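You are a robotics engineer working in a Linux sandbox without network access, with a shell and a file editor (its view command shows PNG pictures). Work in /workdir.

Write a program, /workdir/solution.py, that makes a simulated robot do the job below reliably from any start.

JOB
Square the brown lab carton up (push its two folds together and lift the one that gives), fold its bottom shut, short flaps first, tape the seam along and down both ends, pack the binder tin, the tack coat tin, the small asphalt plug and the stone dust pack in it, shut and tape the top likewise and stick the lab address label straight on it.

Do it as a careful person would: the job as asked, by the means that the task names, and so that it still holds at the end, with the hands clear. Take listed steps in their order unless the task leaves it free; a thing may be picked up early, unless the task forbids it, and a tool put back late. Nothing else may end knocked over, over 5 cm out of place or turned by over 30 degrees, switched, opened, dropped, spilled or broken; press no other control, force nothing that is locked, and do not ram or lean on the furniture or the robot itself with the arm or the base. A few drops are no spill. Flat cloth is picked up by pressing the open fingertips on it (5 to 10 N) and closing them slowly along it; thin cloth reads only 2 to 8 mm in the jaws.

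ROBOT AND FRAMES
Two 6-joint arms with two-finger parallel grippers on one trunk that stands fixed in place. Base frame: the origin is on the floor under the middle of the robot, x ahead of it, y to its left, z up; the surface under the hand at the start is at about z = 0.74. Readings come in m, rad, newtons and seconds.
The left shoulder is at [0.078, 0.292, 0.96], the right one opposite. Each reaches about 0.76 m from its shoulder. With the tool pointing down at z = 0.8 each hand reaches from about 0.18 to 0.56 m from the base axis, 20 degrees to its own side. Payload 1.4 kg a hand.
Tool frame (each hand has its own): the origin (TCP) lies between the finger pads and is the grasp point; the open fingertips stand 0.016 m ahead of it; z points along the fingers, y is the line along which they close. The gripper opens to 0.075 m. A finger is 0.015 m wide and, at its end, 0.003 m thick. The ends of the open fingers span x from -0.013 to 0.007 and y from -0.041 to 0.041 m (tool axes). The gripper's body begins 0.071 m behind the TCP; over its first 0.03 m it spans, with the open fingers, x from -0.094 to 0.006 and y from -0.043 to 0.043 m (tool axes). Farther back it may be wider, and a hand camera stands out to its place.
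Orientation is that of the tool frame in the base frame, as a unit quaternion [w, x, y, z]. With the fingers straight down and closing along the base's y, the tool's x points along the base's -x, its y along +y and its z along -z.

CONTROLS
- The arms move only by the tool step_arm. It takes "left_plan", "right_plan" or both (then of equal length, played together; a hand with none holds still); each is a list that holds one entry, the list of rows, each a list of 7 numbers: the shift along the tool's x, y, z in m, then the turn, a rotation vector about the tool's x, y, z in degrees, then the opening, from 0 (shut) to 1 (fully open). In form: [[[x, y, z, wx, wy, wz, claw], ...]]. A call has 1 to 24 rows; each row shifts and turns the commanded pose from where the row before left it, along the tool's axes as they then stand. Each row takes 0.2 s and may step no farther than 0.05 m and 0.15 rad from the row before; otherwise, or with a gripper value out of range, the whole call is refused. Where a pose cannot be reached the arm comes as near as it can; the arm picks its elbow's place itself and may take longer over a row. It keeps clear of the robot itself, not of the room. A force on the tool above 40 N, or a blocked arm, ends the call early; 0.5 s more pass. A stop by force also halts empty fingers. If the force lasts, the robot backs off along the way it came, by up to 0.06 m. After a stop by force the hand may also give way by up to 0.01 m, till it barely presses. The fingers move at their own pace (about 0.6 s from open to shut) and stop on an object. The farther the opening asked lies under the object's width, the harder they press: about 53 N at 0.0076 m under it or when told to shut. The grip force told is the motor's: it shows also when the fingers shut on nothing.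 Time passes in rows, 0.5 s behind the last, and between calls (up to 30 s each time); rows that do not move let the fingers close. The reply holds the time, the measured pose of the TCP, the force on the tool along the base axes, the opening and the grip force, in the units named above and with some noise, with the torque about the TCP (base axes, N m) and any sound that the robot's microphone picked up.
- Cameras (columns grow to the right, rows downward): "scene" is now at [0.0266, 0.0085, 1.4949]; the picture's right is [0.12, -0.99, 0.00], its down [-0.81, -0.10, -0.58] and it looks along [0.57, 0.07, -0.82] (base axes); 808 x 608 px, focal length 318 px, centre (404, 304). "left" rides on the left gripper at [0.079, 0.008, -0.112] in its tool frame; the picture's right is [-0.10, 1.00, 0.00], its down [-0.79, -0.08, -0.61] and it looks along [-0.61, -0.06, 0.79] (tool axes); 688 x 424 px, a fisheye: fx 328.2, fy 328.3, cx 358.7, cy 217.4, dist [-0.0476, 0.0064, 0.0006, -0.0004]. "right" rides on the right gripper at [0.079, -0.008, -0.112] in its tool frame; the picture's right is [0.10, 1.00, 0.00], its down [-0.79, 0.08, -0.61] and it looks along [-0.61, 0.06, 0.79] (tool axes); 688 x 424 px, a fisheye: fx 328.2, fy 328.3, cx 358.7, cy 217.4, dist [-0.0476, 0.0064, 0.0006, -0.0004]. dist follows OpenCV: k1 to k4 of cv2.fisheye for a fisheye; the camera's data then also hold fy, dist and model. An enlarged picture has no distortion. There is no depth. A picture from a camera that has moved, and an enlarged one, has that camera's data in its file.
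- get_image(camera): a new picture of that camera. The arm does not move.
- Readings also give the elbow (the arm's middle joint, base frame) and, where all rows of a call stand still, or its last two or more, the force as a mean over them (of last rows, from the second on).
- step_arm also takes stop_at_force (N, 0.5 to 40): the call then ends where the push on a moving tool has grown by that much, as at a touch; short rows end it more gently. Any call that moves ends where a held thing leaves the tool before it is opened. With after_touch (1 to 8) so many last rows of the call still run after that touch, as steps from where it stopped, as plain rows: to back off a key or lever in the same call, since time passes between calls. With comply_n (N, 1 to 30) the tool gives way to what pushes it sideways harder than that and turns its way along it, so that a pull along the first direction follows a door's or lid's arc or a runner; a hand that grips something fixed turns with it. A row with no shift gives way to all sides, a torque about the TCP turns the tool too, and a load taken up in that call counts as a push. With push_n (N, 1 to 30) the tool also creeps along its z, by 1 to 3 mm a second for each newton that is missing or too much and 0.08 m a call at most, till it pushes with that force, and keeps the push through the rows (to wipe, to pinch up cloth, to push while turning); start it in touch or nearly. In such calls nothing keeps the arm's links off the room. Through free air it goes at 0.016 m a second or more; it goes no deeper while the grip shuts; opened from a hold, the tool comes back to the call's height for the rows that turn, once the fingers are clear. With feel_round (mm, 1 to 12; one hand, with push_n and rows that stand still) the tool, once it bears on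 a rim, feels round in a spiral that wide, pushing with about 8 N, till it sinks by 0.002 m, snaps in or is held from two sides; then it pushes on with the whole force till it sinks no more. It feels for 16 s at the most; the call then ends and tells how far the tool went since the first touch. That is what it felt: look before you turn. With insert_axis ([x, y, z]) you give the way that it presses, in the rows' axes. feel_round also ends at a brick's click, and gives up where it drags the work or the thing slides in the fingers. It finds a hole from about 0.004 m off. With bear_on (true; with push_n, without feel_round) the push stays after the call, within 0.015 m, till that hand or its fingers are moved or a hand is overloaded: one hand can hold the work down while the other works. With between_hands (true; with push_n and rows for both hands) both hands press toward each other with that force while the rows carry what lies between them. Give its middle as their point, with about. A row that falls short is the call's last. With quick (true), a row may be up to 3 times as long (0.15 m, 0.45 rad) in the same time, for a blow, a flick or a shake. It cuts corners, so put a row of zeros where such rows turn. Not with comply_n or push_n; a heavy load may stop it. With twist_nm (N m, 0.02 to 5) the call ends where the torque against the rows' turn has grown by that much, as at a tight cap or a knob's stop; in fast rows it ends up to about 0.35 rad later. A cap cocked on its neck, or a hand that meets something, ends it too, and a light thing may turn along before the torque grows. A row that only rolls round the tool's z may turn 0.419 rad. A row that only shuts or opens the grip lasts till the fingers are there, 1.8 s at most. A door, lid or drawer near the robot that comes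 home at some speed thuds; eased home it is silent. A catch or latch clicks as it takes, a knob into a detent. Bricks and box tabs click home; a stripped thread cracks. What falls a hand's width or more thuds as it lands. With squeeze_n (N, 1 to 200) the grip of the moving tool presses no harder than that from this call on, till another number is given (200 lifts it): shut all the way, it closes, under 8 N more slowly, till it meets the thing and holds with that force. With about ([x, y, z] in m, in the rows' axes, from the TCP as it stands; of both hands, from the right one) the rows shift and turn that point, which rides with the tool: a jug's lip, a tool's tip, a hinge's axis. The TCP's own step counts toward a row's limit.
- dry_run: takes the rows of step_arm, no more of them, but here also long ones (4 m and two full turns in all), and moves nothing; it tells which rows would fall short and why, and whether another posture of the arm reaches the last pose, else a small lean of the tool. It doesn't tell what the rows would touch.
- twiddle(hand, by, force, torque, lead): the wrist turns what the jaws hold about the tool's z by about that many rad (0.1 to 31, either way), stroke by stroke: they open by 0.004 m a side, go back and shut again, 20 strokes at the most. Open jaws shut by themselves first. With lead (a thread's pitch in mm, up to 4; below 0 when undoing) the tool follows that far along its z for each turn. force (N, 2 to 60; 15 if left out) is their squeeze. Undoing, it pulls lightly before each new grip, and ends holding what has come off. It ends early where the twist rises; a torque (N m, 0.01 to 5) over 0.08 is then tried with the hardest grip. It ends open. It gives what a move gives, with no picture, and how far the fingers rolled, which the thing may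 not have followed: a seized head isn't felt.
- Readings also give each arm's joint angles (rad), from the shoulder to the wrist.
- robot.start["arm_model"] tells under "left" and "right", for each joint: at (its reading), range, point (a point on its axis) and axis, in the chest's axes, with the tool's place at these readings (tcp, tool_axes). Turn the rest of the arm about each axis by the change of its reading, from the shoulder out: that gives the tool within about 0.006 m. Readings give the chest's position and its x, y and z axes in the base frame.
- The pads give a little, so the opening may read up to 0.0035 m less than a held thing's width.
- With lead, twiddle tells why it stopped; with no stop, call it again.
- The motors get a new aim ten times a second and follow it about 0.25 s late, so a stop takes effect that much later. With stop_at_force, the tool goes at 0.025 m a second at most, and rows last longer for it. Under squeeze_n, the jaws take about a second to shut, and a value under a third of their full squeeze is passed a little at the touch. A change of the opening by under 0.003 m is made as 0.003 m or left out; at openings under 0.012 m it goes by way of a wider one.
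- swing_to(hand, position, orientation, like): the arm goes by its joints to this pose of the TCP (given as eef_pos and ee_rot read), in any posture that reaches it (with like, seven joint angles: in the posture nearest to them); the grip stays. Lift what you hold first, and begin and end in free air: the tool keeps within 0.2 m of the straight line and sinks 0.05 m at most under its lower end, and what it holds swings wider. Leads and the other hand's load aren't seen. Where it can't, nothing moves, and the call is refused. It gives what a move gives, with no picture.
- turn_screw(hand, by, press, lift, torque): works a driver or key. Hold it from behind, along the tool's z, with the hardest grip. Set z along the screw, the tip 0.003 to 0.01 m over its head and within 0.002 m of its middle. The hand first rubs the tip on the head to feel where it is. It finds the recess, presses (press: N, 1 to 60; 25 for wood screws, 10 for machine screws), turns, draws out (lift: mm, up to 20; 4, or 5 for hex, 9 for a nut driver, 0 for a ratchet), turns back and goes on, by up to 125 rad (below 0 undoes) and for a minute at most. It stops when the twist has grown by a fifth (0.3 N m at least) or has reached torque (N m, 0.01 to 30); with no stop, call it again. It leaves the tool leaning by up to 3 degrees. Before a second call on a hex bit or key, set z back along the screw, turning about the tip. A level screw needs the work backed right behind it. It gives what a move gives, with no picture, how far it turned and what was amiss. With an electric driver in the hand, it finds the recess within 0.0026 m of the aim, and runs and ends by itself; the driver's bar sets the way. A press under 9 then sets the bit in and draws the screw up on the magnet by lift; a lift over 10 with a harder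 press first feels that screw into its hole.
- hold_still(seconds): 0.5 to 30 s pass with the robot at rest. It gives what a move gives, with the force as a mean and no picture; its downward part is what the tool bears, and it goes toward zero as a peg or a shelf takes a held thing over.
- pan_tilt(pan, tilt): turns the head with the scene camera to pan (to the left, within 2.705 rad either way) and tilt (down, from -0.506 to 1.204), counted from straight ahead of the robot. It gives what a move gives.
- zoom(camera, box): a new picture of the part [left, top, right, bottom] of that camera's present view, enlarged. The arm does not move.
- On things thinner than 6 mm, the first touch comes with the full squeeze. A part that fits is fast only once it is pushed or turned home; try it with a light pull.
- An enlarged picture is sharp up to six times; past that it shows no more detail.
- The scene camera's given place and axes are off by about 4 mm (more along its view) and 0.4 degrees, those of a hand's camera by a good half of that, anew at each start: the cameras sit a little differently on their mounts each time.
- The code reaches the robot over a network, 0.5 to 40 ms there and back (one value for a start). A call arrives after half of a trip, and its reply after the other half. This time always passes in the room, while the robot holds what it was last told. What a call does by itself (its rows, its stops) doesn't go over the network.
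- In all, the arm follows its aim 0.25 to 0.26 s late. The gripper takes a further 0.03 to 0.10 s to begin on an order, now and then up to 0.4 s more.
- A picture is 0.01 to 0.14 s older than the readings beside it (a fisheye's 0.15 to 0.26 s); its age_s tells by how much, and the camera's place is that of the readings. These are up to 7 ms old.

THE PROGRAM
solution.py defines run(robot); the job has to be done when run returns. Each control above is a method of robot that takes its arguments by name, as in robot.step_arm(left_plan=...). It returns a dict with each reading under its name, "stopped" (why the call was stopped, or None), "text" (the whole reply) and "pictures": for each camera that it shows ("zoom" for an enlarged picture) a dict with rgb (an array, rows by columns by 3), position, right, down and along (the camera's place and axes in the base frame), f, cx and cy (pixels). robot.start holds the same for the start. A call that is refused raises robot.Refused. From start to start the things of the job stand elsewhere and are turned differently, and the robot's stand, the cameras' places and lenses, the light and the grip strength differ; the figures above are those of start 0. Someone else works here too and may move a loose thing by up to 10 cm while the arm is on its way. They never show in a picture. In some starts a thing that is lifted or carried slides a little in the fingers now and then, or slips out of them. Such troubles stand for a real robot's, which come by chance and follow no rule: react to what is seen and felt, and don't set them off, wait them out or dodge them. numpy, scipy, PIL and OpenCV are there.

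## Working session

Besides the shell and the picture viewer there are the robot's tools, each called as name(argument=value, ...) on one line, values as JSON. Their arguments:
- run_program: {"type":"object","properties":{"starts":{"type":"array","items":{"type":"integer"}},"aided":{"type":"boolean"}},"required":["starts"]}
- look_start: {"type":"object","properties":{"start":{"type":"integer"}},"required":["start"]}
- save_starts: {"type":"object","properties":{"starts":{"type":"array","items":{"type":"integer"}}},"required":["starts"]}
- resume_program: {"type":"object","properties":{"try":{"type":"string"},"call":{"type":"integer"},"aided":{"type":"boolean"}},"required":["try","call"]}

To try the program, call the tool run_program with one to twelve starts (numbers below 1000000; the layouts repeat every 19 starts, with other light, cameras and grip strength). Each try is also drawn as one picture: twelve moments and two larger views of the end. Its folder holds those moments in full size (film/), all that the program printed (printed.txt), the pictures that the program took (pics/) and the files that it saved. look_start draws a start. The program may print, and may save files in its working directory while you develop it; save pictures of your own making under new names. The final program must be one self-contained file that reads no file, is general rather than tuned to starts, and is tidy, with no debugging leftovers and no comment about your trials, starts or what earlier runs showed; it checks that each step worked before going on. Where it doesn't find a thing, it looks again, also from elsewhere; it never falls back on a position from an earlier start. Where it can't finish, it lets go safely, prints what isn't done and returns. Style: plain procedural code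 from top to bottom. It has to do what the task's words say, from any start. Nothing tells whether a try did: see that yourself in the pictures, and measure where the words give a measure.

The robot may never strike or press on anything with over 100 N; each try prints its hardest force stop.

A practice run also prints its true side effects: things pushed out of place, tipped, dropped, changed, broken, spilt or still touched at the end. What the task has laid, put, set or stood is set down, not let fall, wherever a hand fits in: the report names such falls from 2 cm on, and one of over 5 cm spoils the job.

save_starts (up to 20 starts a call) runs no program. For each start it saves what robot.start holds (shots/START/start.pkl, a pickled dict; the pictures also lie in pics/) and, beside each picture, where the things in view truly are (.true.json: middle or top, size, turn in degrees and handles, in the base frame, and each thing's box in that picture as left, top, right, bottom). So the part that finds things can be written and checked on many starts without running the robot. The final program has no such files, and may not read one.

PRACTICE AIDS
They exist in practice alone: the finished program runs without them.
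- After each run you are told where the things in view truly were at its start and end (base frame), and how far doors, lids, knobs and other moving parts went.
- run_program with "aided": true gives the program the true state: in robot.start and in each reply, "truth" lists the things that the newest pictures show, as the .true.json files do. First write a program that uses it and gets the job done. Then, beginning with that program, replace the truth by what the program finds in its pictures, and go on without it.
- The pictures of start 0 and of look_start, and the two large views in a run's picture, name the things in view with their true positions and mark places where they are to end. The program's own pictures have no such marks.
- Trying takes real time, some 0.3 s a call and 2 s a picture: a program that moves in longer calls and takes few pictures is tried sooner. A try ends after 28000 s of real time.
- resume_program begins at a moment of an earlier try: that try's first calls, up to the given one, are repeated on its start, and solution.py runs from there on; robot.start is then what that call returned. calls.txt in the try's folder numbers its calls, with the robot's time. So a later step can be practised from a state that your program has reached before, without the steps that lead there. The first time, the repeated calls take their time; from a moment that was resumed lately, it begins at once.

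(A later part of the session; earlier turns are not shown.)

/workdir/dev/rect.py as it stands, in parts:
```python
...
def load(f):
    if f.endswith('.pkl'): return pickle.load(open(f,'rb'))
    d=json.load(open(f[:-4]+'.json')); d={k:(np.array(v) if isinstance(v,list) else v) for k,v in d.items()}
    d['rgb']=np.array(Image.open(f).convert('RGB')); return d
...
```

```bash
cd /workdir; ls; ls dev; ls runs | tail -5; cat dev/lib.py
```

```text
dev
pics
runs
shots
solution.py
start0
__pycache__
base0.py
carve.py
e1.py
e10.py
e11.py
e12.py
e2.py
e3.py
e4.py
e5.py
e6.py
e7.py
e8.py
e9.py
kin.py
layouts.py
lib.py
mock.py
rect.py
sheet.py
use.sh
vox0.npy
vox1.npy
026_start1
027_start9
028_start9
029_start9
030_start9
import time, pickle, os, sys
import numpy as np
from kin import *
from PIL import Image
np.set_printoptions(precision=4,suppress=True,linewidth=220)
DOWN=np.diag([-1.0,1,-1])
X,Y,Z=np.eye(3)
ST={}
def pose(h):
    r=ST['r']; w,x,y,z=r[h+'_ee_rot']
    return np.array(r[h+'_eef_pos']),Rot.from_quat([x,y,z,w]).as_matrix()
def quat(R):
    x,y,z,w=Rot.from_matrix(R).as_quat(); return [w,x,y,z]
def rv(R): return Rot.from_matrix(R).as_rotvec()
def begin(robot):
    ST.update(robot=robot,r=robot.start,cmd={},claw={},t0=time.time(),n=0,truth={})
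    for h in SIDE:
        ST['cmd'][h]=pose(h); w=robot.start[h+'_grip_width']
        ST['claw'][h]=0.0 if robot.start[h+'_grasp_force']>3 else min(1.0,w/0.075)
    note(robot.start); ST['V']={}
    if robot.start['time']>0.5:
        import glob,copy
        key=stamp(robot.start)
        for f in sorted(glob.glob('/workdir/runs/*/cmdlog.pkl'))[::-1]:
            try: L=pickle.load(open(f,'rb'))
            except Exception: continue
            if key in L:
                ST['cmd'],ST['claw'],T,ST['V']=pickle.loads(L[key]); ST['truth']={**T,**ST['truth']}; break
        else: print('no command log for this moment')
def stamp(r): return (r['time'],tuple(r['left_eef_pos']),tuple(r['right_eef_pos']))
LOG={}
def log_state():
    LOG[stamp(ST['r'])]=pickle.dumps((ST['cmd'],ST['claw'],ST['truth'],ST['V']))
    if len(LOG)%10==0: save_log()
def save_log():
    if LOG: pickle.dump(LOG,open('cmdlog.pkl','wb'))
import atexit; atexit.register(save_log)
def note(r):
    for t in r.get('truth',[]) or []: ST['truth'][t['name']]=t
def call(name,**kw):
    r=getattr(ST['robot'],name)(**kw); ST['n']+=1; note(r)
    if 'left_eef_pos' in r: ST['r']=r
    log_state()
    return r
def tool(az=0,pitch=0,roll=0,yaw=0):
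    """tool down, pitched forward by pitch, heading az, rolled about own z"""
    return rot(Z,az)@rot(Y,-pitch)@DOWN@rot(X,-yaw)@rot(Z,roll)
def play(paths,**kw):
    """paths: hand -> list of (p,R,claw) one per row"""
    n=len(next(iter(paths.values()))); r=None
    for i in range(0,n,24):
        args={}
        for h,path in paths.items():
            p,R=ST['cmd'][h]; rows=[]
            for p1,R1,c in path[i:i+24]:
                rows.append([*map(float,R.T@(p1-p)),*map(float,np.degrees(rv(R.T@R1))),float(c)]); p,R=p1,R1
            args[h+'_plan']=[rows]; ST['cmd'][h]=(p,R); ST['claw'][h]=c
        r=call('step_arm',**args,**kw)
        if 'out of reach' in r['text']:
            raise RuntimeError([l for l in r['text'].split('\n') if 'out of reach' in l])
        if r['stopped']:
            for h in paths: ST['cmd'][h]=pose(h)
            log_state(); break
    return r
def between(a,b,s):
    return a[0]+(b[0]-a[0])*s, a[1]@Rot.from_rotvec(rv(a[1].T@b[1])*s).as_matrix()
def nrows(a,b,step,turn): return max(1,int(np.ceil(max(np.linalg.norm(b[0]-a[0])/step,np.linalg.norm(rv(a[1].T@b[1]))/turn)-1e-6)))
def move2(goals,step=0.03,turn=0.12,claw=None,**kw):
    """goals: hand -> list of (p,R) waypoints, equal length"""
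    paths={h:[] for h in goals}; cur={h:ST['cmd'][h] for h in goals}
    for k in range(len(next(iter(goals.values())))):
        nxt={h:(np.array(g[k][0],float) if g[k][0] is not None else cur[h][0], g[k][1] if g[k][1] is not None else cur[h][1]) for h,g in goals.items()}
        n=max(nrows(cur[h],nxt[h],step,turn) for h in goals)
        for h in goals:
            c=ST['claw'][h] if claw is None else (claw.get(h,ST['claw'][h]) if isinstance(claw,dict) else claw)
            paths[h]+=[(*between(cur[h],nxt[h],(i+1)/n),c) for i in range(n)]
        cur=nxt
    return play(paths,**kw)
def move(h,p=None,R=None,**kw): return move2({h:[(p,R)]},**kw)
def shift(h,d,**kw): return move(h,ST['cmd'][h][0]+np.array(d,float),None,**kw)
def grip(h,c,n=1,**kw): return play({h:[(*ST['cmd'][h],c)]*n},**kw)
def jpath(h,a,b,step=0.04,turn=0.13):
    qa,qb=ik(h,*a),ik(h,*b)
    assert qb is not None, ('unreachable',h,b[0])
    if margin(h,*b)<0: print('  !! limit',h,b[0],qb)
    n=1
    while True:
        P=[a]+[fk(h,qa+(qb-qa)*(i+1)/n)[:2] for i in range(n)]
        if all(nrows(P[i],P[i+1],step,turn)==1 for i in range(n)): return P[1:]
        n+=1
def travel2(goals,claw=None,**kw):
    paths={}
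    for h,ws in goals.items():
        cur=ST['cmd'][h]; P=[]
        for p,R in ws:
            b=(np.array(p,float),R); P+=jpath(h,cur,b,**kw); cur=b
        c=ST['claw'][h] if claw is None else (claw.get(h,ST['claw'][h]) if isinstance(claw,dict) else claw)
        paths[h]=[(p,R,c) for p,R in P]
    n=max(map(len,paths.values()))
    return play({h:P+[P[-1]]*(n-len(P)) for h,P in paths.items()})
def travel(h,p,R,**kw): return travel2({h:[(p,R)]},**kw)
def show(tag,*hs):
    r=ST['r']; s=f"[{ST['n']}] {tag} t={r['time']} rt={time.time()-ST['t0']:.0f}"
    for h in hs:
        p,R=pose(h); pc,Rc=ST['cmd'][h]
        s+=f" | {h[0]} p={p} e={((p-pc)*1000).round(1)} er={np.degrees(rv(R@Rc.T)).round(1)} F={r[h+'_force']} w={r[h+'_grip_width']}"
    snd=[l for l in r['text'].split('\n') if 'sound' in l or 'heard' in l or 'short' in l]
    print(s,r['stopped'] or '',*snd,flush=True)
def snap(name,cam='scene',box=None):
    r=call('zoom',camera=cam,box=[float(b) for b in box]) if box is not None else call('get_image',camera=cam)
    pic=r['pictures']['zoom' if box is not None else cam]
    if name:
        Image.fromarray(pic['rgb']).save(name+'.png'); pickle.dump(dict(pic,state={k:v for k,v in ST['r'].items() if k not in('pictures','text')},truth=r.get('truth')),open(name+'.pkl','wb'))
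    if box is None: ST['cam_'+cam]=pic
    return pic
def project(pic,P):
    d=np.asarray(P,float)-pic['position']; x,y,z=d@pic['right'],d@pic['down'],d@pic['along']
    if pic.get('model')=='fisheye':
        r=np.hypot(x,y)+1e-12; th=np.arctan2(r,z); k=pic['dist']
        td=th*(1+k[0]*th**2+k[1]*th**4+k[2]*th**6+k[3]*th**8)
        return np.stack([pic['cx']+pic['f']*td*x/r,pic['cy']+pic.get('fy',pic['f'])*td*y/r],-1)
    return np.stack([pic['cx']+pic['f']*x/z,pic['cy']+pic['f']*y/z],-1)
def ray(pic,uv):
    uv=np.asarray(uv,float); x=(uv[...,0]-pic['cx'])/pic['f']; y=(uv[...,1]-pic['cy'])/pic.get('fy',pic['f']); z=np.ones_like(x)
    if pic.get('model')=='fisheye':
        td=np.hypot(x,y)+1e-12; th=td.copy(); k=pic['dist']
        for _ in range(8): th=td/(1+k[0]*th**2+k[1]*th**4+k[2]*th**6+k[3]*th**8)
        x,y,z=x/td*np.sin(th),y/td*np.sin(th),np.cos(th)
    d=x[...,None]*pic['right']+y[...,None]*pic['down']+z[...,None]*pic['along']
    return d/np.linalg.norm(d,axis=-1,keepdims=True)
def on_level(pic,uv,z):
    d=ray(pic,uv); return pic['position']+d*((z-pic['position'][2])/d[...,2])[...,None]
def snap_at(name,P,half):
    """zoomed scene picture round a point"""
    pic=ST.get('cam_scene') or ST['robot'].start['pictures'].get('scene') or snap(None)
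    ST['cam_scene']=pic
    u,v=project(pic,P); w=half*pic['f']/((np.array(P)-pic['position'])@pic['along'])
    return snap(name,'scene',[max(0,u-w*1.33),max(0,v-w),min(808,u+w*1.33),min(608,v+w)])
def angles():
    return ' '.join(f"{n[17:].replace(' ','_')}={t['now']:.0f}" for n,t in sorted(ST['truth'].items()) if 'now' in t)
def tipto(tip,R): return (np.array(tip,float)-0.016*R[:,2],R)
def short():
    T=ST['truth']; s=''
    for n in('right wall','left wall','back wall','left bottom flap','right bottom flap','front bottom flap','back bottom flap','left top flap','right top flap','front top flap','back top flap'):
        t=T.get('brown lab carton '+n)
        if t: s+=' %s=%.0f'%(''.join(w[0] for w in n.split()),t['now'])
    t=T.get('brown lab carton inside',{})
    return s+f" in={t.get('top')} {t.get('yaw')}"
KP=np.array([80,80,80,10,10,10.])
def jac(h,q):
    p,R,_=fk(h,q); J=np.zeros((6,6))
    for i in range(6):
        d=q.copy(); d[i]+=1e-5; p1,R1,_=fk(h,d); J[:3,i]=(p1-p)/1e-5; J[3:,i]=rv(R1@R.T)/1e-5
    return J
def loaded(h,p,R,F,at=None,M=None):
    """commanded pose that makes the hand at (p,R) push with force F at the point at"""
    q=ik(h,p,R); at=p+0.016*R[:,2] if at is None else at
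    W=np.r_[F,np.cross(at-p,F)+(0 if M is None else M)]
    return fk(h,q+jac(h,q).T@W/KP)[:2]
def joints(tag,h):
    q=ik(h,*pose(h)); qc=ik(h,*ST['cmd'][h]); r=ST['r']
    tau=jac(h,q).T@np.r_[r[h+'_force'],r[h+'_wrist_torque']]
    print('   ',tag,h,'dq',(q-qc).round(3),'tau',tau.round(2),'k',(tau/(q-qc)).round(0))
def _quad(a,b,c,d,n=5,m=4):
    s=np.linspace(0,1,n)[:,None,None]; t=np.linspace(0,1,m)[None,:,None]
    a,b,c,d=map(np.array,(a,b,c,d))
    return ((1-s)*((1-t)*a+t*b)+s*((1-t)*c+t*d)).reshape(-1,3)
def _box(x,y,z,n=0.015):
    g=[np.linspace(a,b,max(2,int(round(abs(b-a)/n))+1)) for a,b in(x,y,z)]
    return np.stack(np.meshgrid(*g),-1).reshape(-1,3)
def hand_points(w=0.0):
    P=[]
    for s in(1,-1):
        for t0,t1 in((0,0),(0.003,0.026)):
            P.append(_quad([-0.008,s*(w/2+t0),0.016],[0.007,s*(w/2+t0),0.016],[-0.06,s*(w/2+t1),-0.042],[0.016,s*(w/2+t1),-0.042],8,5))
        P.append(_box((-0.092,0.018),(s*w/2,s*(w/2+0.028)),(-0.062,-0.046)))
    P.append(_box((-0.096,0.02),(-0.045,0.045),(-0.08,-0.056))); P.append(_box((-0.096,-0.08),(-0.058,0),(-0.06,-0.046)))
    P.append(_box((-0.08,-0.01),(-0.035,0.035),(-0.135,-0.08),0.02)); P.append(_box((-0.1,-0.08),(-0.035,0.035),(-0.105,-0.08),0.02))
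    P.append(_box((0.07,0.1),(-0.02,0.02),(-0.135,-0.105))); P.append(_box((0,0.07),(-0.005,0.005),(-0.125,-0.115)))
    P.append(_box((-0.085,0.0),(-0.042,0.042),(-0.2,-0.135),0.03))
    return np.vstack(P)
def box_dist(P,c,R,half):
    d=np.abs((P-c)@R)-half
    return np.linalg.norm(np.maximum(d,0),axis=-1)+np.minimum(d.max(-1),0)
def cyl_dist(P,c,r,top):
    d=np.stack([np.linalg.norm(P[...,:2]-np.array(c)[:2],axis=-1)-r,P[...,2]-top],-1)
    return np.linalg.norm(np.maximum(d,0),axis=-1)+np.minimum(d.max(-1),0)
def gaps(p,R,w=0.0,T=None):
    T=T or ST['truth']; P=p+hand_points(w)@R.T; o={}
    t=T.get('label feeder')
    if t: o['feeder']=box_dist(P,np.array(t['centre']),rot(Z,t['yaw']),np.array(t['size'])/2).min()
    t=T.get('lab address label')
    if t: o['label']=box_dist(P,np.array(t['centre']),rot(Z,t['yaw']),np.array([0.038,0.057,0.001])).min()
    t=T.get('red tape gun')
    if t:
        G=rot(Z,t['yaw']); c=np.array(t['centre'])
        o['gun']=min(cyl_dist(P,c+G@[0.036,0.009,0],0.054,0.798).min(),cyl_dist(P,c+G@[0.142,-0.05,0],0.025,0.798).min(),box_dist(P,c+G@[-0.092,-0.018,0],G,np.array([0.062,0.011,0.018])).min())
    for n in('binder tin','tack coat tin','small asphalt plug','stone dust pack'):
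        if n in T: o['items']=min(o.get('items',1),cyl_dist(P,T[n]['centre'],0.045 if 'pack' in n else 0.028,0.778).min())
    return {k:round(float(v),3) for k,v in o.items()}
def carton_frame():
    t=ST['truth']['brown lab carton inside']; yaw=t['yaw']; a=np.radians(yaw); u=np.array([np.cos(a),np.sin(a),0]); v=np.cross(Z,u)
    return np.array([*t['top'][:2],0.74])+0.0445*v,u,v,yaw
def wrist_force(h,at=None):
    """force that the hand exerts at the point at (fingertip), from the wrist's deflection; only the part across the arm"""
    p,R=pose(h); q=ik(h,p,R); qc=ik(h,*ST['cmd'][h]); J=jac(h,q); at=p+0.016*R[:,2] if at is None else at
    Jp=J[:3]+np.cross(J[3:].T,at-p).T
    tau=KP*(qc-q); W=np.array([.04,.04,.04,1,1,1])[:,None]
    return np.linalg.lstsq(W*Jp.T,W[:,0]*tau,rcond=None)[0],tau
def body_ok(p,R,w=0):
    P=p+hand_points(w)@R.T
    return not np.any((P[:,0]<0.157)&(P[:,2]<0.872))
def apart(a,b,wa=0,wb=0):
    from scipy.spatial import cKDTree
    return round(float(cKDTree(a[0]+hand_points(wa)@a[1].T).query(b[0]+hand_points(wb)@b[1].T)[0].min()),3)
def tip(h):
    p,R=pose(h); return p+0.016*R[:,2]
def cs(a): return np.cos(np.radians(a)),np.sin(np.radians(a))
def arm_points(h,p,R,w=0):
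    """points and radii that cover hand, wrist and forearm"""
    H=p+hand_points(w)@R.T; q=ik(h,p,R)
    if q is None: return H,np.zeros(len(H))
    s,e,wr,c=fk(h,q)[2]; L=np.vstack([np.linspace(e,wr,8),np.linspace(wr,c,3)])
    return np.vstack([H,L]),np.r_[np.zeros(len(H)),np.full(len(L),0.04)]
def arms_apart(a,b,wa=0,wb=0):
    from scipy.spatial.distance import cdist
    A,ra=arm_points('left',*a,wa); B,rb=arm_points('right',*b,wb)
    return round(float((cdist(A,B)-ra[:,None]-rb).min()),3)
def dry(paths):
    args={}
    for h,P in paths.items():
        p,R=ST['cmd'][h]; rows=[]
        for p1,R1 in P:
            rows.append([*map(float,R.T@(p1-p)),*map(float,np.degrees(rv(R.T@R1))),0.0]); p,R=p1,R1
        args[h+'_plan']=[rows]
    return call('dry_run',**args)['text']
def touch(h,d,force=10,step=0.002):
    """move by d until contact; returns measured TCP at contact or None"""
    p,R=ST['cmd'][h]; d=np.array(d,float); n=int(np.ceil(np.linalg.norm(d)/step))
    r=play({h:[(p+d*(i+1)/n,R,ST['claw'][h]) for i in range(n)]},stop_at_force=force)
    if r['stopped']: ST['last_stop']=r['stopped']; return pose(h)[0]
```

```bash
cd /workdir; cat dev/kin.py; cat dev/e12.py; cat dev/use.sh; cat dev/mock.py
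```

```text
import numpy as np
from scipy.spatial.transform import Rotation as Rot

SIDE = {"left": 1.0, "right": -1.0}
LOW = np.array([-2.583, -1.535, 0.035, -1.535, -1.535, -2.059])
HIGH = np.array([2.583, 2.059, 3.054, 1.535, 1.535, 2.059])
UPPER, FORE, FORE_BEND, WRIST, HAND, CRANK = 0.2639, 0.2522, 0.2402, 0.074, 0.1662, 0.044


def unit(v):
    v = np.asarray(v, float)
    return v / np.linalg.norm(v)


def rot(axis, deg):
    return Rot.from_rotvec(unit(axis) * np.radians(deg)).as_matrix()


def fk(hand, q):
    """q: azimuth, shoulder, elbow, wrist pitch, wrist yaw, roll. Gives TCP, axes and joint points."""
    az = q[0]
    r = np.array([np.cos(az), np.sin(az), 0.0]); n = np.array([-r[1], r[0], 0.0]); up = np.array([0, 0, 1.0])
    d = lambda a: r * np.sin(a) + up * np.cos(a)
    s = np.array([0.06, 0.3 * SIDE[hand], 0.96]) + 0.02 * r
    e = s + UPPER * d(q[1])
    w = e + FORE * d(q[1] + q[2] - FORE_BEND)
    ph = q[1] + q[2] + q[3]
    c = w + WRIST * d(ph)
    z = d(ph) * np.cos(q[4]) + n * np.sin(q[4])
    x0 = d(ph + np.pi / 2); y0 = np.cross(z, x0)
    x = x0 * np.cos(q[5]) + y0 * np.sin(q[5])
    R = np.column_stack([x, np.cross(z, x), z])
    return c + HAND * z + CRANK * x, R, [s, e, w, c]


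def ik(hand, p, R):
    z, x = R[:, 2], R[:, 0]
    c = np.asarray(p) - HAND * z - CRANK * x - np.array([0.06, 0.3 * SIDE[hand], 0.96])
    az = np.arctan2(c[1], c[0])
    r = np.array([np.cos(az), np.sin(az), 0.0]); n = np.array([-r[1], r[0], 0.0])
    yaw = np.arcsin(np.clip(z @ n, -1, 1))
    ph = np.arctan2(z @ r, z[2]) % (2 * np.pi)
    if ph > 1.75 * np.pi:
        ph -= 2 * np.pi
    x0 = r * np.cos(ph) - np.array([0, 0, 1.0]) * np.sin(ph)
    roll = np.arctan2(x @ np.cross(z, x0), x @ x0)
    u, v = c @ r - 0.02 - WRIST * np.sin(ph), c[2] - WRIST * np.cos(ph)
    cs = (u * u + v * v - UPPER ** 2 - FORE ** 2) / (2 * UPPER * FORE)
    if abs(cs) > 1:
        return None
    b = np.arccos(cs)
    sh = np.arctan2(u, v) - np.arctan2(FORE * np.sin(b), UPPER + FORE * cs)
    el = b + FORE_BEND
    return np.array([az, sh, el, ph - sh - el, yaw, roll])


def margin(hand, p, R):
    q = ik(hand, p, R)
    if q is None:
        return -1.0
    return min(np.min(q - LOW), np.min(HIGH - q), q[2] - FORE_BEND - 0.15)
from lib import *
def run(robot):
    begin(robot); ST['claw']={'left':0,'right':0}
    snap(None); c,u,v,yaw=carton_frame(); F=np.array([u,v,Z])
    R=tool(yaw+90+40,45,22); H=c+0.125*u-0.06*v+0.004*Z
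    shift('right',0.03*Z); travel2({'right':[tipto(H+0.19*u+0.05*Z,R)]})
    move('right',*tipto(H+0.19*u+0.02*Z,R),step=0.01)
    z=touch('right',-0.03*Z); show('t','right'); dz=tip('right')[2]-0.745
    def arc(a,f):
        C=H+0.174*(cs(a)[0]*u+cs(a)[1]*Z)+(dz-0.004)*Z+0.006*u; d=unit(c-0.125*u-0.06*v-C); t=-cs(a)[1]*u+cs(a)[0]*Z
        return loaded('right',*tipto(C,R),f*d+(3 if a>2 else 0)*t)
    for a in(2,5,10,15,20,30,40):
        move('right',*arc(a,5),step=0.005); f,tau=wrist_force('right'); snap(None)
        print(a,(F@f).round(1),F@(tip('right')-H),short())
    snap_at('b',c+0.085*u,0.25)
    for a in(30,20,10):
        move('right',*arc(a,0),step=0.01); snap(None); print(a,short())
    shift('right',0.04*u); snap(None); print(short())
#!/bin/bash
# make solution.py a thin wrapper round a dev script
{ echo "import sys; sys.path.insert(0,'/workdir/dev')"; cat /workdir/dev/$1; } > /workdir/solution.py
"""kinematic stand-in for the robot: python mock.py script.py start  (static truth, perfect tracking)"""
import sys,runpy,pickle,os
sys.path.insert(0,'/workdir/dev')
from lib import *
from layouts import truth
class Mock:
    class Refused(Exception): pass
    def __init__(s,n,over=None):
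        s.start=pickle.load(open(f'/workdir/shots/{n}/start.pkl','rb')); s.T=truth(n); s.T.update(over or {}); s.start['truth']=list(s.T.values())
        s.r={k:v for k,v in s.start.items() if k not in('pictures','truth')}; s.n=0; s.warn=set()
        s.P={}
        for h in SIDE:
            w,x,y,z=s.r[h+'_ee_rot']; s.P[h]=(np.array(s.r[h+'_eef_pos']),Rot.from_quat([x,y,z,w]).as_matrix())
    def reply(s,**k):
        s.n+=1
        for h in SIDE: s.r[h+'_eef_pos']=list(s.P[h][0]); s.r[h+'_ee_rot']=quat(s.P[h][1])
        return dict(s.r,text='',stopped=None,**k)
    def say(s,*a):
        if (s.n,a[0],a[1]) not in s.warn: s.warn.add((s.n,a[0],a[1])); print('   MOCK call',s.n+1,*a)
    def step_arm(s,**kw):
        pl={h:kw[h+'_plan'][0] for h in SIDE if h+'_plan' in kw}
        for i in range(len(next(iter(pl.values())))):
            for h,rows in pl.items():
                r=np.array(rows[i]); p,R=s.P[h]; s.P[h]=(p+R@r[:3],R@Rot.from_rotvec(np.radians(r[3:6])).as_matrix()); s.r[h+'_grip_width']=0.075*r[6]
                if margin(h,*s.P[h])<0: s.say(h,'limit',s.P[h][0],ik(h,*s.P[h]))
                if not body_ok(*s.P[h],0.075*r[6]): s.say(h,'body',s.P[h][0])
                g=gaps(*s.P[h],0.075*r[6],s.T)
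                for k,x in g.items():
                    if x<0.004: s.say(h,k,x,s.P[h][0])
            d=arms_apart(s.P['left'],s.P['right'],s.r['left_grip_width'],s.r['right_grip_width'])
            if d<0.03: s.say('both','near',d)
        return s.reply()
    def get_image(s,camera): return s.reply(pictures={camera:s.start['pictures'][camera]},truth=list(s.T.values()))
    def zoom(s,camera,box): return s.reply(pictures={'zoom':s.start['pictures'][camera]},truth=list(s.T.values()))
    def hold_still(s,seconds): return s.reply()
    def pan_tilt(s,pan,tilt): return s.reply()
if __name__=='__main__':
    f=os.path.abspath(sys.argv[1]); os.makedirs('/tmp/mock',exist_ok=True); os.chdir('/tmp/mock')
    over=pickle.load(open(sys.argv[3],'rb'))['truth'] if len(sys.argv)>3 else []
    runpy.run_path(f)['run'](Mock(int(sys.argv[2]),{t['name']:t for t in over}))
```

View /workdir/start0/pics/000_scene.png

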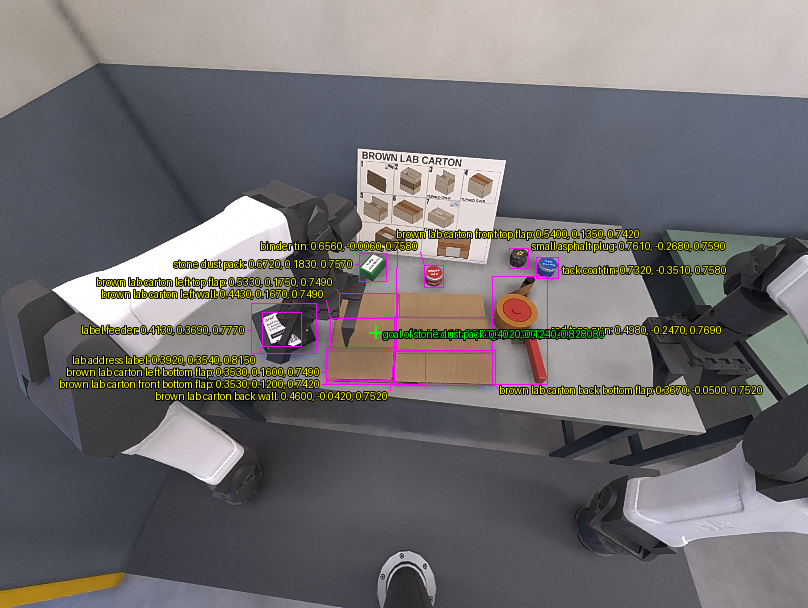

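```bash
cd /workdir; cat shots/0/pics/000_scene.true.json | python3 -c "
import json,sys
d=json.load(sys.stdin)
print(type(d))
L=d if isinstance(d,list) else d.get('things',d)
for t in L: print(t)
"; cat dev/layouts.py; cat dev/e9.py
```

```text
<class 'dict'>
{'name': 'binder tin', 'centre': [0.656, -0.006, 0.758], 'size': [0.055, 0.055, 0.036], 'yaw': -77.0, 'tilt': 0, 'foot_top_z': [0.74, 0.776], 'box': [424, 265, 443, 287]}
{'name': 'brown lab carton inside', 'top': [0.402, 0.124, 0.828], 'size': [0.238, 0.158], 'yaw': -85.0}
{'name': 'tack coat tin', 'centre': [0.732, -0.351, 0.758], 'size': [0.055, 0.055, 0.036], 'yaw': 88.0, 'tilt': 0, 'foot_top_z': [0.74, 0.776], 'box': [536, 257, 558, 278]}
{'name': 'small asphalt plug', 'centre': [0.761, -0.268, 0.759], 'size': [0.051, 0.051, 0.038], 'yaw': -18.0, 'tilt': 0, 'foot_top_z': [0.74, 0.778], 'box': [509, 248, 528, 268]}
{'name': 'stone dust pack', 'centre': [0.672, 0.183, 0.757], 'size': [0.075, 0.05, 0.034], 'yaw': 155.0, 'tilt': 0, 'foot_top_z': [0.74, 0.774], 'box': [359, 253, 386, 281]}
{'name': 'lab address label', 'centre': [0.392, 0.354, 0.815], 'size': [0.076, 0.114, 0.0], 'yaw': -53.0, 'tilt': 0, 'foot_top_z': [0.814, 0.816], 'box': [262, 312, 301, 346]}
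{'name': 'brown lab carton left bottom flap', 'centre': [0.353, 0.16, 0.749], 'handles': [[0.321, 0.13, 0.75]], 'moves': 'turns', 'axis': [0.08, -1.0, 0.03], 'pivot': [0.396, 0.163, 0.749], 'now': 0.0, 'shut_open': [90.0, 0.0], 'box': [326, 347, 394, 380]}
{'name': 'brown lab carton front bottom flap', 'centre': [0.353, 0.12, 0.742], 'handles': [[0.315, 0.157, 0.742]], 'moves': 'turns', 'axis': [-0.08, 1.0, 0.0], 'pivot': [0.396, 0.123, 0.742], 'now': 0.0, 'shut_open': [90.0, 0.0], 'box': [326, 351, 425, 384]}
{'name': 'brown lab carton left wall', 'centre': [0.443, 0.167, 0.749], 'moves': 'turns', 'axis': [-1.0, -0.08, 0.0], 'pivot': [0.45, 0.083, 0.75], 'now': 2.0, 'shut_open': [90.0, 0.0], 'box': [330, 318, 396, 349]}
{'name': 'label feeder', 'centre': [0.413, 0.369, 0.777], 'size': [0.12, 0.118, 0.075], 'yaw': -53.0, 'tilt': 0, 'foot_top_z': [0.74, 0.815], 'box': [251, 303, 316, 353]}
{'name': 'brown lab carton back bottom flap', 'centre': [0.367, -0.05, 0.752], 'handles': [[0.336, -0.093, 0.752]], 'moves': 'turns', 'axis': [0.08, -1.0, 0.0], 'pivot': [0.41, -0.046, 0.752], 'now': 0.0, 'shut_open': [90.0, 0.0], 'box': [394, 350, 495, 385]}
{'name': 'brown lab carton left top flap', 'centre': [0.533, 0.175, 0.749], 'handles': [[0.567, 0.178, 0.749]], 'moves': 'turns', 'axis': [-0.08, 1.0, -0.03], 'pivot': [0.489, 0.171, 0.749], 'now': 0.0, 'shut_open': [90.0, 0.0], 'box': [339, 293, 397, 318]}
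{'name': 'brown lab carton front top flap', 'centre': [0.54, 0.135, 0.742], 'handles': [[0.574, 0.138, 0.742]], 'moves': 'turns', 'axis': [0.08, -1.0, 0.0], 'pivot': [0.497, 0.132, 0.742], 'now': 0.0, 'shut_open': [90.0, 0.0], 'box': [396, 294, 399, 317]}
{'name': 'red tape gun', 'centre': [0.498, -0.247, 0.769], 'size': [0.307, 0.125, 0.058], 'yaw': 6.0, 'tilt': 0, 'foot_top_z': [0.74, 0.798], 'handles': [[0.407, -0.275, 0.769]], 'box': [492, 276, 547, 384]}
{'name': 'brown lab carton back wall', 'centre': [0.46, -0.042, 0.752], 'moves': 'turns', 'axis': [-1.0, -0.08, 0.0], 'pivot': [0.471, -0.166, 0.75], 'now': 178.0, 'shut_open': [90.0, 0.0], 'box': [394, 317, 492, 353]}
{'name': 'brown lab carton right bottom flap', 'centre': [0.374, -0.089, 0.745], 'handles': [[0.337, -0.065, 0.744]], 'moves': 'turns', 'axis': [-0.08, 1.0, -0.03], 'pivot': [0.417, -0.086, 0.745], 'now': -0.0, 'shut_open': [90.0, 0.0]}
import json,glob,numpy as np,cv2
def truth(s):
    T={}
    for f in glob.glob(f'/workdir/shots/{s}/pics/*.true.json'):
        d=json.load(open(f))
        for t in (d if isinstance(d,list) else d.get('things',d)): T[t['name']]=t
    return T
if __name__=='__main__':
    S=300; ims=[]
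    for s in range(19):
        T=truth(s); im=np.full((270,400,3),255,np.uint8)
        px=lambda p:(int(200-p[1]*S),int(265-p[0]*S))
        def box(c,yaw,a,b,col):
            u=np.array([np.cos(np.radians(yaw)),np.sin(np.radians(yaw))]); v=np.array([-u[1],u[0]])
            cv2.polylines(im,[np.array([px(np.array(c[:2])+i*u+j*v) for i,j in((a[0],b[0]),(a[1],b[0]),(a[1],b[1]),(a[0],b[1]))])],True,col,1)
        for x in(0.2,0.4,0.6): cv2.line(im,px((x,0.66)),px((x,-0.66)),(225,225,225))
        cv2.line(im,px((0,0)),px((0.85,0)),(225,225,225))
        t=dict(T['brown lab carton inside']); a=np.radians(t['yaw']); t['centre']=np.array(t['top'][:2])+0.0445*np.array([-np.sin(a),np.cos(a)]); box(t['centre'],t['yaw'],(-0.125,0.295),(-0.135,0.135),(30,90,160)); box(t['centre'],t['yaw'],(-0.125,0.125),(-0.05,0.05),(30,90,160))
        t=T['label feeder']; box(t['centre'],t['yaw'],(-0.06,0.06),(-0.059,0.059),(0,0,0))
        t=T['lab address label']; box(t['centre'],t['yaw'],(-0.038,0.038),(-0.057,0.057),(150,150,150))
        t=T.get('red tape gun',dict(centre=np.zeros(3),yaw=0)); box(t['centre'],t['yaw'],(-0.153,-0.03),(-0.029,-0.007),(0,0,255)); a=np.radians(t['yaw']); G=np.array([[np.cos(a),-np.sin(a)],[np.sin(a),np.cos(a)]])
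        cv2.circle(im,px(t['centre'][:2]+G@[0.036,0.009]),int(0.054*S),(0,120,255)); cv2.circle(im,px(t['centre'][:2]+G@[0.142,-0.05]),int(0.012*S),(0,0,0))
        for n,col in(('binder tin',(0,0,255)),('tack coat tin',(255,0,0)),('small asphalt plug',(0,0,0))): cv2.circle(im,px(T.get(n,dict(centre=[0,0]))['centre']),int(0.027*S),col,-1)
        t=T.get('stone dust pack',dict(centre=np.zeros(3),yaw=0)); box(t['centre'],t['yaw'],(-0.0375,0.0375),(-0.025,0.025),(0,160,0))
        for y in(0.3,-0.3): cv2.circle(im,px((0.06,y)),4,(0,0,0),-1)
        cv2.putText(im,str(s),(5,20),0,0.6,(0,0,0),1); cv2.rectangle(im,(0,0),(399,269),(0,0,0))
        ims.append(im)
    ims.append(ims[0]*0+255)
    cv2.imwrite('/tmp/lay.png',np.vstack([np.hstack(ims[i:i+4]) for i in range(0,20,4)]))
from lib import *
def run(robot):
    begin(robot)
    travel2({'left':[([0.3,0.4,1.0],tool(0))],'right':[([0.3,-0.4,1.0],tool(0))]},claw=0)
    snap(None); c,u,v,yaw=carton_frame(); F=np.array([u,v,Z])
    e=c+0.02*u-0.1355*v
    RL=tool(yaw+90,25,90); y=RL[:,1]*np.sign(RL[2,1])
    far=lambda P: tipto(P-0.003*y,RL)   # far edge of the tip at P
    RR=tool(yaw+90+8,32,76); K=c+0.265*u-0.1355*v; yr=RR[:,1]*np.sign(RR[2,1]); farR=lambda P: tipto(P-0.003*yr,RR)
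    travel2({'right':[farR(K-0.02*v+0.15*Z),farR(K-0.02*v+0.03*Z)],'left':[far(e-0.012*v+0.15*Z),far(e-0.012*v+0.03*Z)]},claw=0)
    move2({'right':[farR(K-0.02*v+0.015*Z)],'left':[far(e-0.012*v+0.015*Z)]},step=0.01)
    zr=touch('right',-0.03*Z); show('t','right'); print(ST['r']['text'][:700])
    dz=zr[2]-farR(K+0.003*Z)[0][2]
    z0=touch('left',-0.03*Z)[2]; show('t','left'); print(dz,F@(tip('left')-e))
    for k in range(6):
        shift('left',(z0+0.006-pose('left')[0][2])*Z); print('rise',pose('left')[0][2]-z0)
        if abs(z0+0.006-pose('left')[0][2])<0.001: break
    for d in(0.012,0.006,0.004):
        shift('left',d*v,step=0.003); f,tau=wrist_force('left'); snap(None)
        print((F@f).round(1),tau[3:].round(2),F@(tip('left')-e),short()[-40:])
    p,R=pose('left'); p=p*[1,1,0]+(z0+0.003)*Z
    move('left',*loaded('left',p,R,-12*Z),step=0.004); f,tau=wrist_force('left'); snap(None); print('pin',(F@f).round(1),F@(tip('left')-e),short())
    snap('a','left',[250,100,480,300])
    c,u,v,yaw=carton_frame(); K=c+0.265*u-0.1355*v+dz*Z
    for a in(2,5,9,14,20):
        t=K+0.17*(cs(a)[0]-1)*u+(0.17*cs(a)[1]-0.003)*Z+0.001*v
        move('right',*loaded('right',*farR(t),2*v+(2*Z if a>2 else 0)),step=0.004); f,tau=wrist_force('right'); snap(None)
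        print(a,(F@f).round(1),ST['r']['right_force'],F@(tip('right')-K),short())
    snap_at('b',c+0.085*u,0.25)
```

```bash
cd /workdir; grep -n "between_hands\|push_n" dev/e*.py; for i in 4 5 6; do echo "--- e$i"; cat dev/e$i.py; done; ls runs; cat runs/030_start9/calls.txt | cut -c1-120 | head -30
```

```text
--- e4
from lib import *
def run(robot):
    begin(robot)
    travel2({'left':[([0.22,0.5,1.0],tool(40))],'right':[([0.22,-0.5,1.0],tool(-40))]})
    P=np.array([0.42,-0.02,0.93]); snap(None)
    snap_at('bg',P,0.17); k=0
    for cl in (1,0):
      for az,pi,ro in [(40,55,0),(40,55,45),(40,55,90),(40,55,-45),(40,55,-90),(90,80,-100),(90,80,-70),(90,80,-20),(90,80,20),(90,80,70),(0,110,0),(0,110,60),(0,110,-30)]:
        R=tool(az,pi,ro); p=P+0.05*R[:,2]+0.03*R[:,0]+[0,0,0.02]
        if margin('right',p,R)<0.02: print('skip',az,pi,ro); continue
        travel('right',p,R,claw=cl); snap_at(f'v{cl}_{k}',P,0.17); k+=1
    travel('right',[0.3,-0.25,0.95],tool(0))
    t=ST['truth']['brown lab carton inside']; yaw=t['yaw']; a=np.radians(yaw); u=np.array([np.cos(a),np.sin(a),0]); v=np.cross(Z,u)
    c=np.array([*t['top'][:2],0.74])+0.0445*v
    R0=tool(yaw+90)
    travel2({'left':[tipto(c-0.08*u+[0,0,0.1],R0)],'right':[tipto(c+0.22*u+[0,0,0.1],R0)]},claw=0)
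    move2({'left':[tipto(c-0.08*u+[0,0,0.0],R0)],'right':[tipto(c+0.22*u+[0,0,0.004],R0)]},step=0.015); show('press','left','right')
    d=-0.035*u+0.0*v
    move2({'left':[tipto(c-0.08*u+d+[0,0,0.0],R0)],'right':[tipto(c+0.22*u+d+[0,0,0.004],R0)]},step=0.008); show('drag','left','right')
    move2({'left':[tipto(c-0.08*u+d+[0,0,0.05],R0)],'right':[tipto(c+0.22*u+d+[0,0,0.05],R0)]})
    snap('s'); t=ST['truth']['brown lab carton inside']; c1=np.array([*t['top'][:2],0.74])+0.0445*v; print('moved',c1-c,d,t['yaw']); c=c1
    Lf=c-0.127*u; H=c+0.125*u+[0,0,0.003]
    RL=lambda l: rot(v,-l)@tool(yaw+90,0); RR=lambda l: rot(v,l)@tool(yaw+90,0)
    travel2({'left':[tipto(Lf-0.012*u+[0,0,0.1],RL(10))],'right':[tipto(H+0.18*u+[0,0,0.1],RR(10))]},claw=0)
    move2({'left':[tipto(Lf-0.012*u+[0,0,-0.003],RL(10))],'right':[tipto(H+0.18*u+[0,0,-0.005],RR(10))]},step=0.015)
    move2({'left':[tipto(Lf+0.008*u+[0,0,0.0],RL(12))],'right':[tipto(H+0.165*u+[0,0,0.0],RR(12))]},step=0.005)
    show('in','left','right')
    for k,o in enumerate([0.012,0.018,0.024,0.030,0.036,0.044]):
        move2({'left':[tipto(Lf+o*u+[0,0,-0.001],RL(12+o*300))],'right':[tipto(H+(0.173-o)*u+[0,0,0.006+o*0.3],RR(12+o*300))]},step=0.004)
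        show('o%d'%(o*1000),'left','right'); snap_at(f'b{k}',c+0.085*u,0.25); print(short())
        if ST['truth']['brown lab carton left wall']['now']>8: break
--- e5
from lib import *
def run(robot):
    begin(robot)
    ST['claw']={'left':0,'right':0}
    snap(None); c,u,v,yaw=carton_frame()
    Lf=c-0.127*u-0.02*v; H=c+0.125*u+[0,0,0.003]-0.02*v
    RL=lambda l: rot(v,-l)@tool(yaw+90,0); RR=lambda l: rot(v,l)@tool(yaw+90,0)
    g=[gaps(*tipto(Lf-0.012*u,RL(8))),gaps(*tipto(H+0.18*u,RR(5)))]; print(g)
    if min(min(x.values()) for x in g)<-0.003: return
    travel2({'left':[tipto(Lf-0.012*u+[0,0,0.1],RL(8))],'right':[tipto(H+0.18*u+[0,0,0.1],RR(5))]},claw=0)
    move2({'left':[tipto(Lf-0.012*u+[0,0,-0.006],RL(8))],'right':[tipto(H+0.18*u+[0,0,-0.007],RR(5))]},step=0.015); show('down','left','right')
    for k,F in enumerate([2,10,18,24,30,36]):
        move2({'left':[loaded('left',*tipto(Lf-0.003*u,RL(8)),F*u-4*Z)],'right':[loaded('right',*tipto(H+0.174*u+[0,0,0.0],RR(5)),-F*u)]},step=0.008)
        show('F%d'%F,'left','right'); snap_at(f'b{k}',c+0.085*u,0.25); print(short(),ST['truth']['brown lab carton left wall']['now'])
        if ST['truth']['brown lab carton left wall']['now']>8 or ST['r']['stopped'] or np.linalg.norm(pose('left')[0]-ST['cmd']['left'][0])<0.002*F-0.005: break
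--- e6
from lib import *
import re
def dry(h,P):
    p,R=ST['cmd'][h]; rows=[]
    for p1,R1 in P:
        rows.append([*map(float,R.T@(p1-p)),*map(float,np.degrees(rv(R.T@R1))),0.0]); p,R=p1,R1
    try: return call('dry_run',**{h+'_plan':[rows]})['text']
    except Exception as e: return 'REF '+str(e)
def run(robot):
    begin(robot)
    travel2({'left':[([0.36,0.15,0.95],tool(-20))],'right':[([0.22,-0.55,1.0],tool(-40))]},claw=0)
    out=[]
    for name,R in dict(down=tool(0),d60=tool(-60),p35=tool(0,35),p35r=tool(0,35,90),p35l=tool(0,35,-90),side=tool(-80,50),side90=tool(-90,88),sider=tool(-90,88,90)).items():
        for z in(0.765,0.86,0.98):
            for y in(0.2,0.0):
                P=[(np.array([0.40,y,max(z,0.85)]),R)]+[(np.array([x,y,z]),R) for x in np.arange(0.33,0.115,-0.01)]
                t=dry('left',P); out.append((name,z,y,P,t))
                pass
    pickle.dump(out,open('dry.pkl','wb'))
002_start0
003_start0
004_start0
005_start0
006_start1
007_start12
008_start12
009_start8
010_start7
011_start8
012_start15
013_start15
014_start15
015_start15
016_start15
017_start15
018_start15
019_start9
020_start9
021_start9
022_start9
023_start9
024_start9
025_start9
026_start1
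027_start9
028_start9
029_start9
030_start9
1 2.8 s step_arm
2 2.8 s get_image
3 6.8 s step_arm
4 7.9 s step_arm
5 9.3 s step_arm
6 12.1 s step_arm
7 12.9 s step_arm
8 13.6 s step_arm
9 15.0 s step_arm
10 15.0 s get_image
11 16.0 s step_arm
12 16.0 s get_image
13 17.0 s step_arm
14 17.0 s get_image
15 20.0 s step_arm
16 20.0 s get_image
17 20.0 s get_image
18 20.8 s step_arm
19 24.0 s step_arm
20 25.1 s step_arm
21 27.7 s step_arm
22 29.6 s step_arm
23 29.7 s get_image
24 31.2 s step_arm
25 31.3 s get_image
26 32.6 s step_arm
27 32.7 s get_image
28 34.0 s step_arm
29 34.1 s get_image
30 35.4 s step_arm
```

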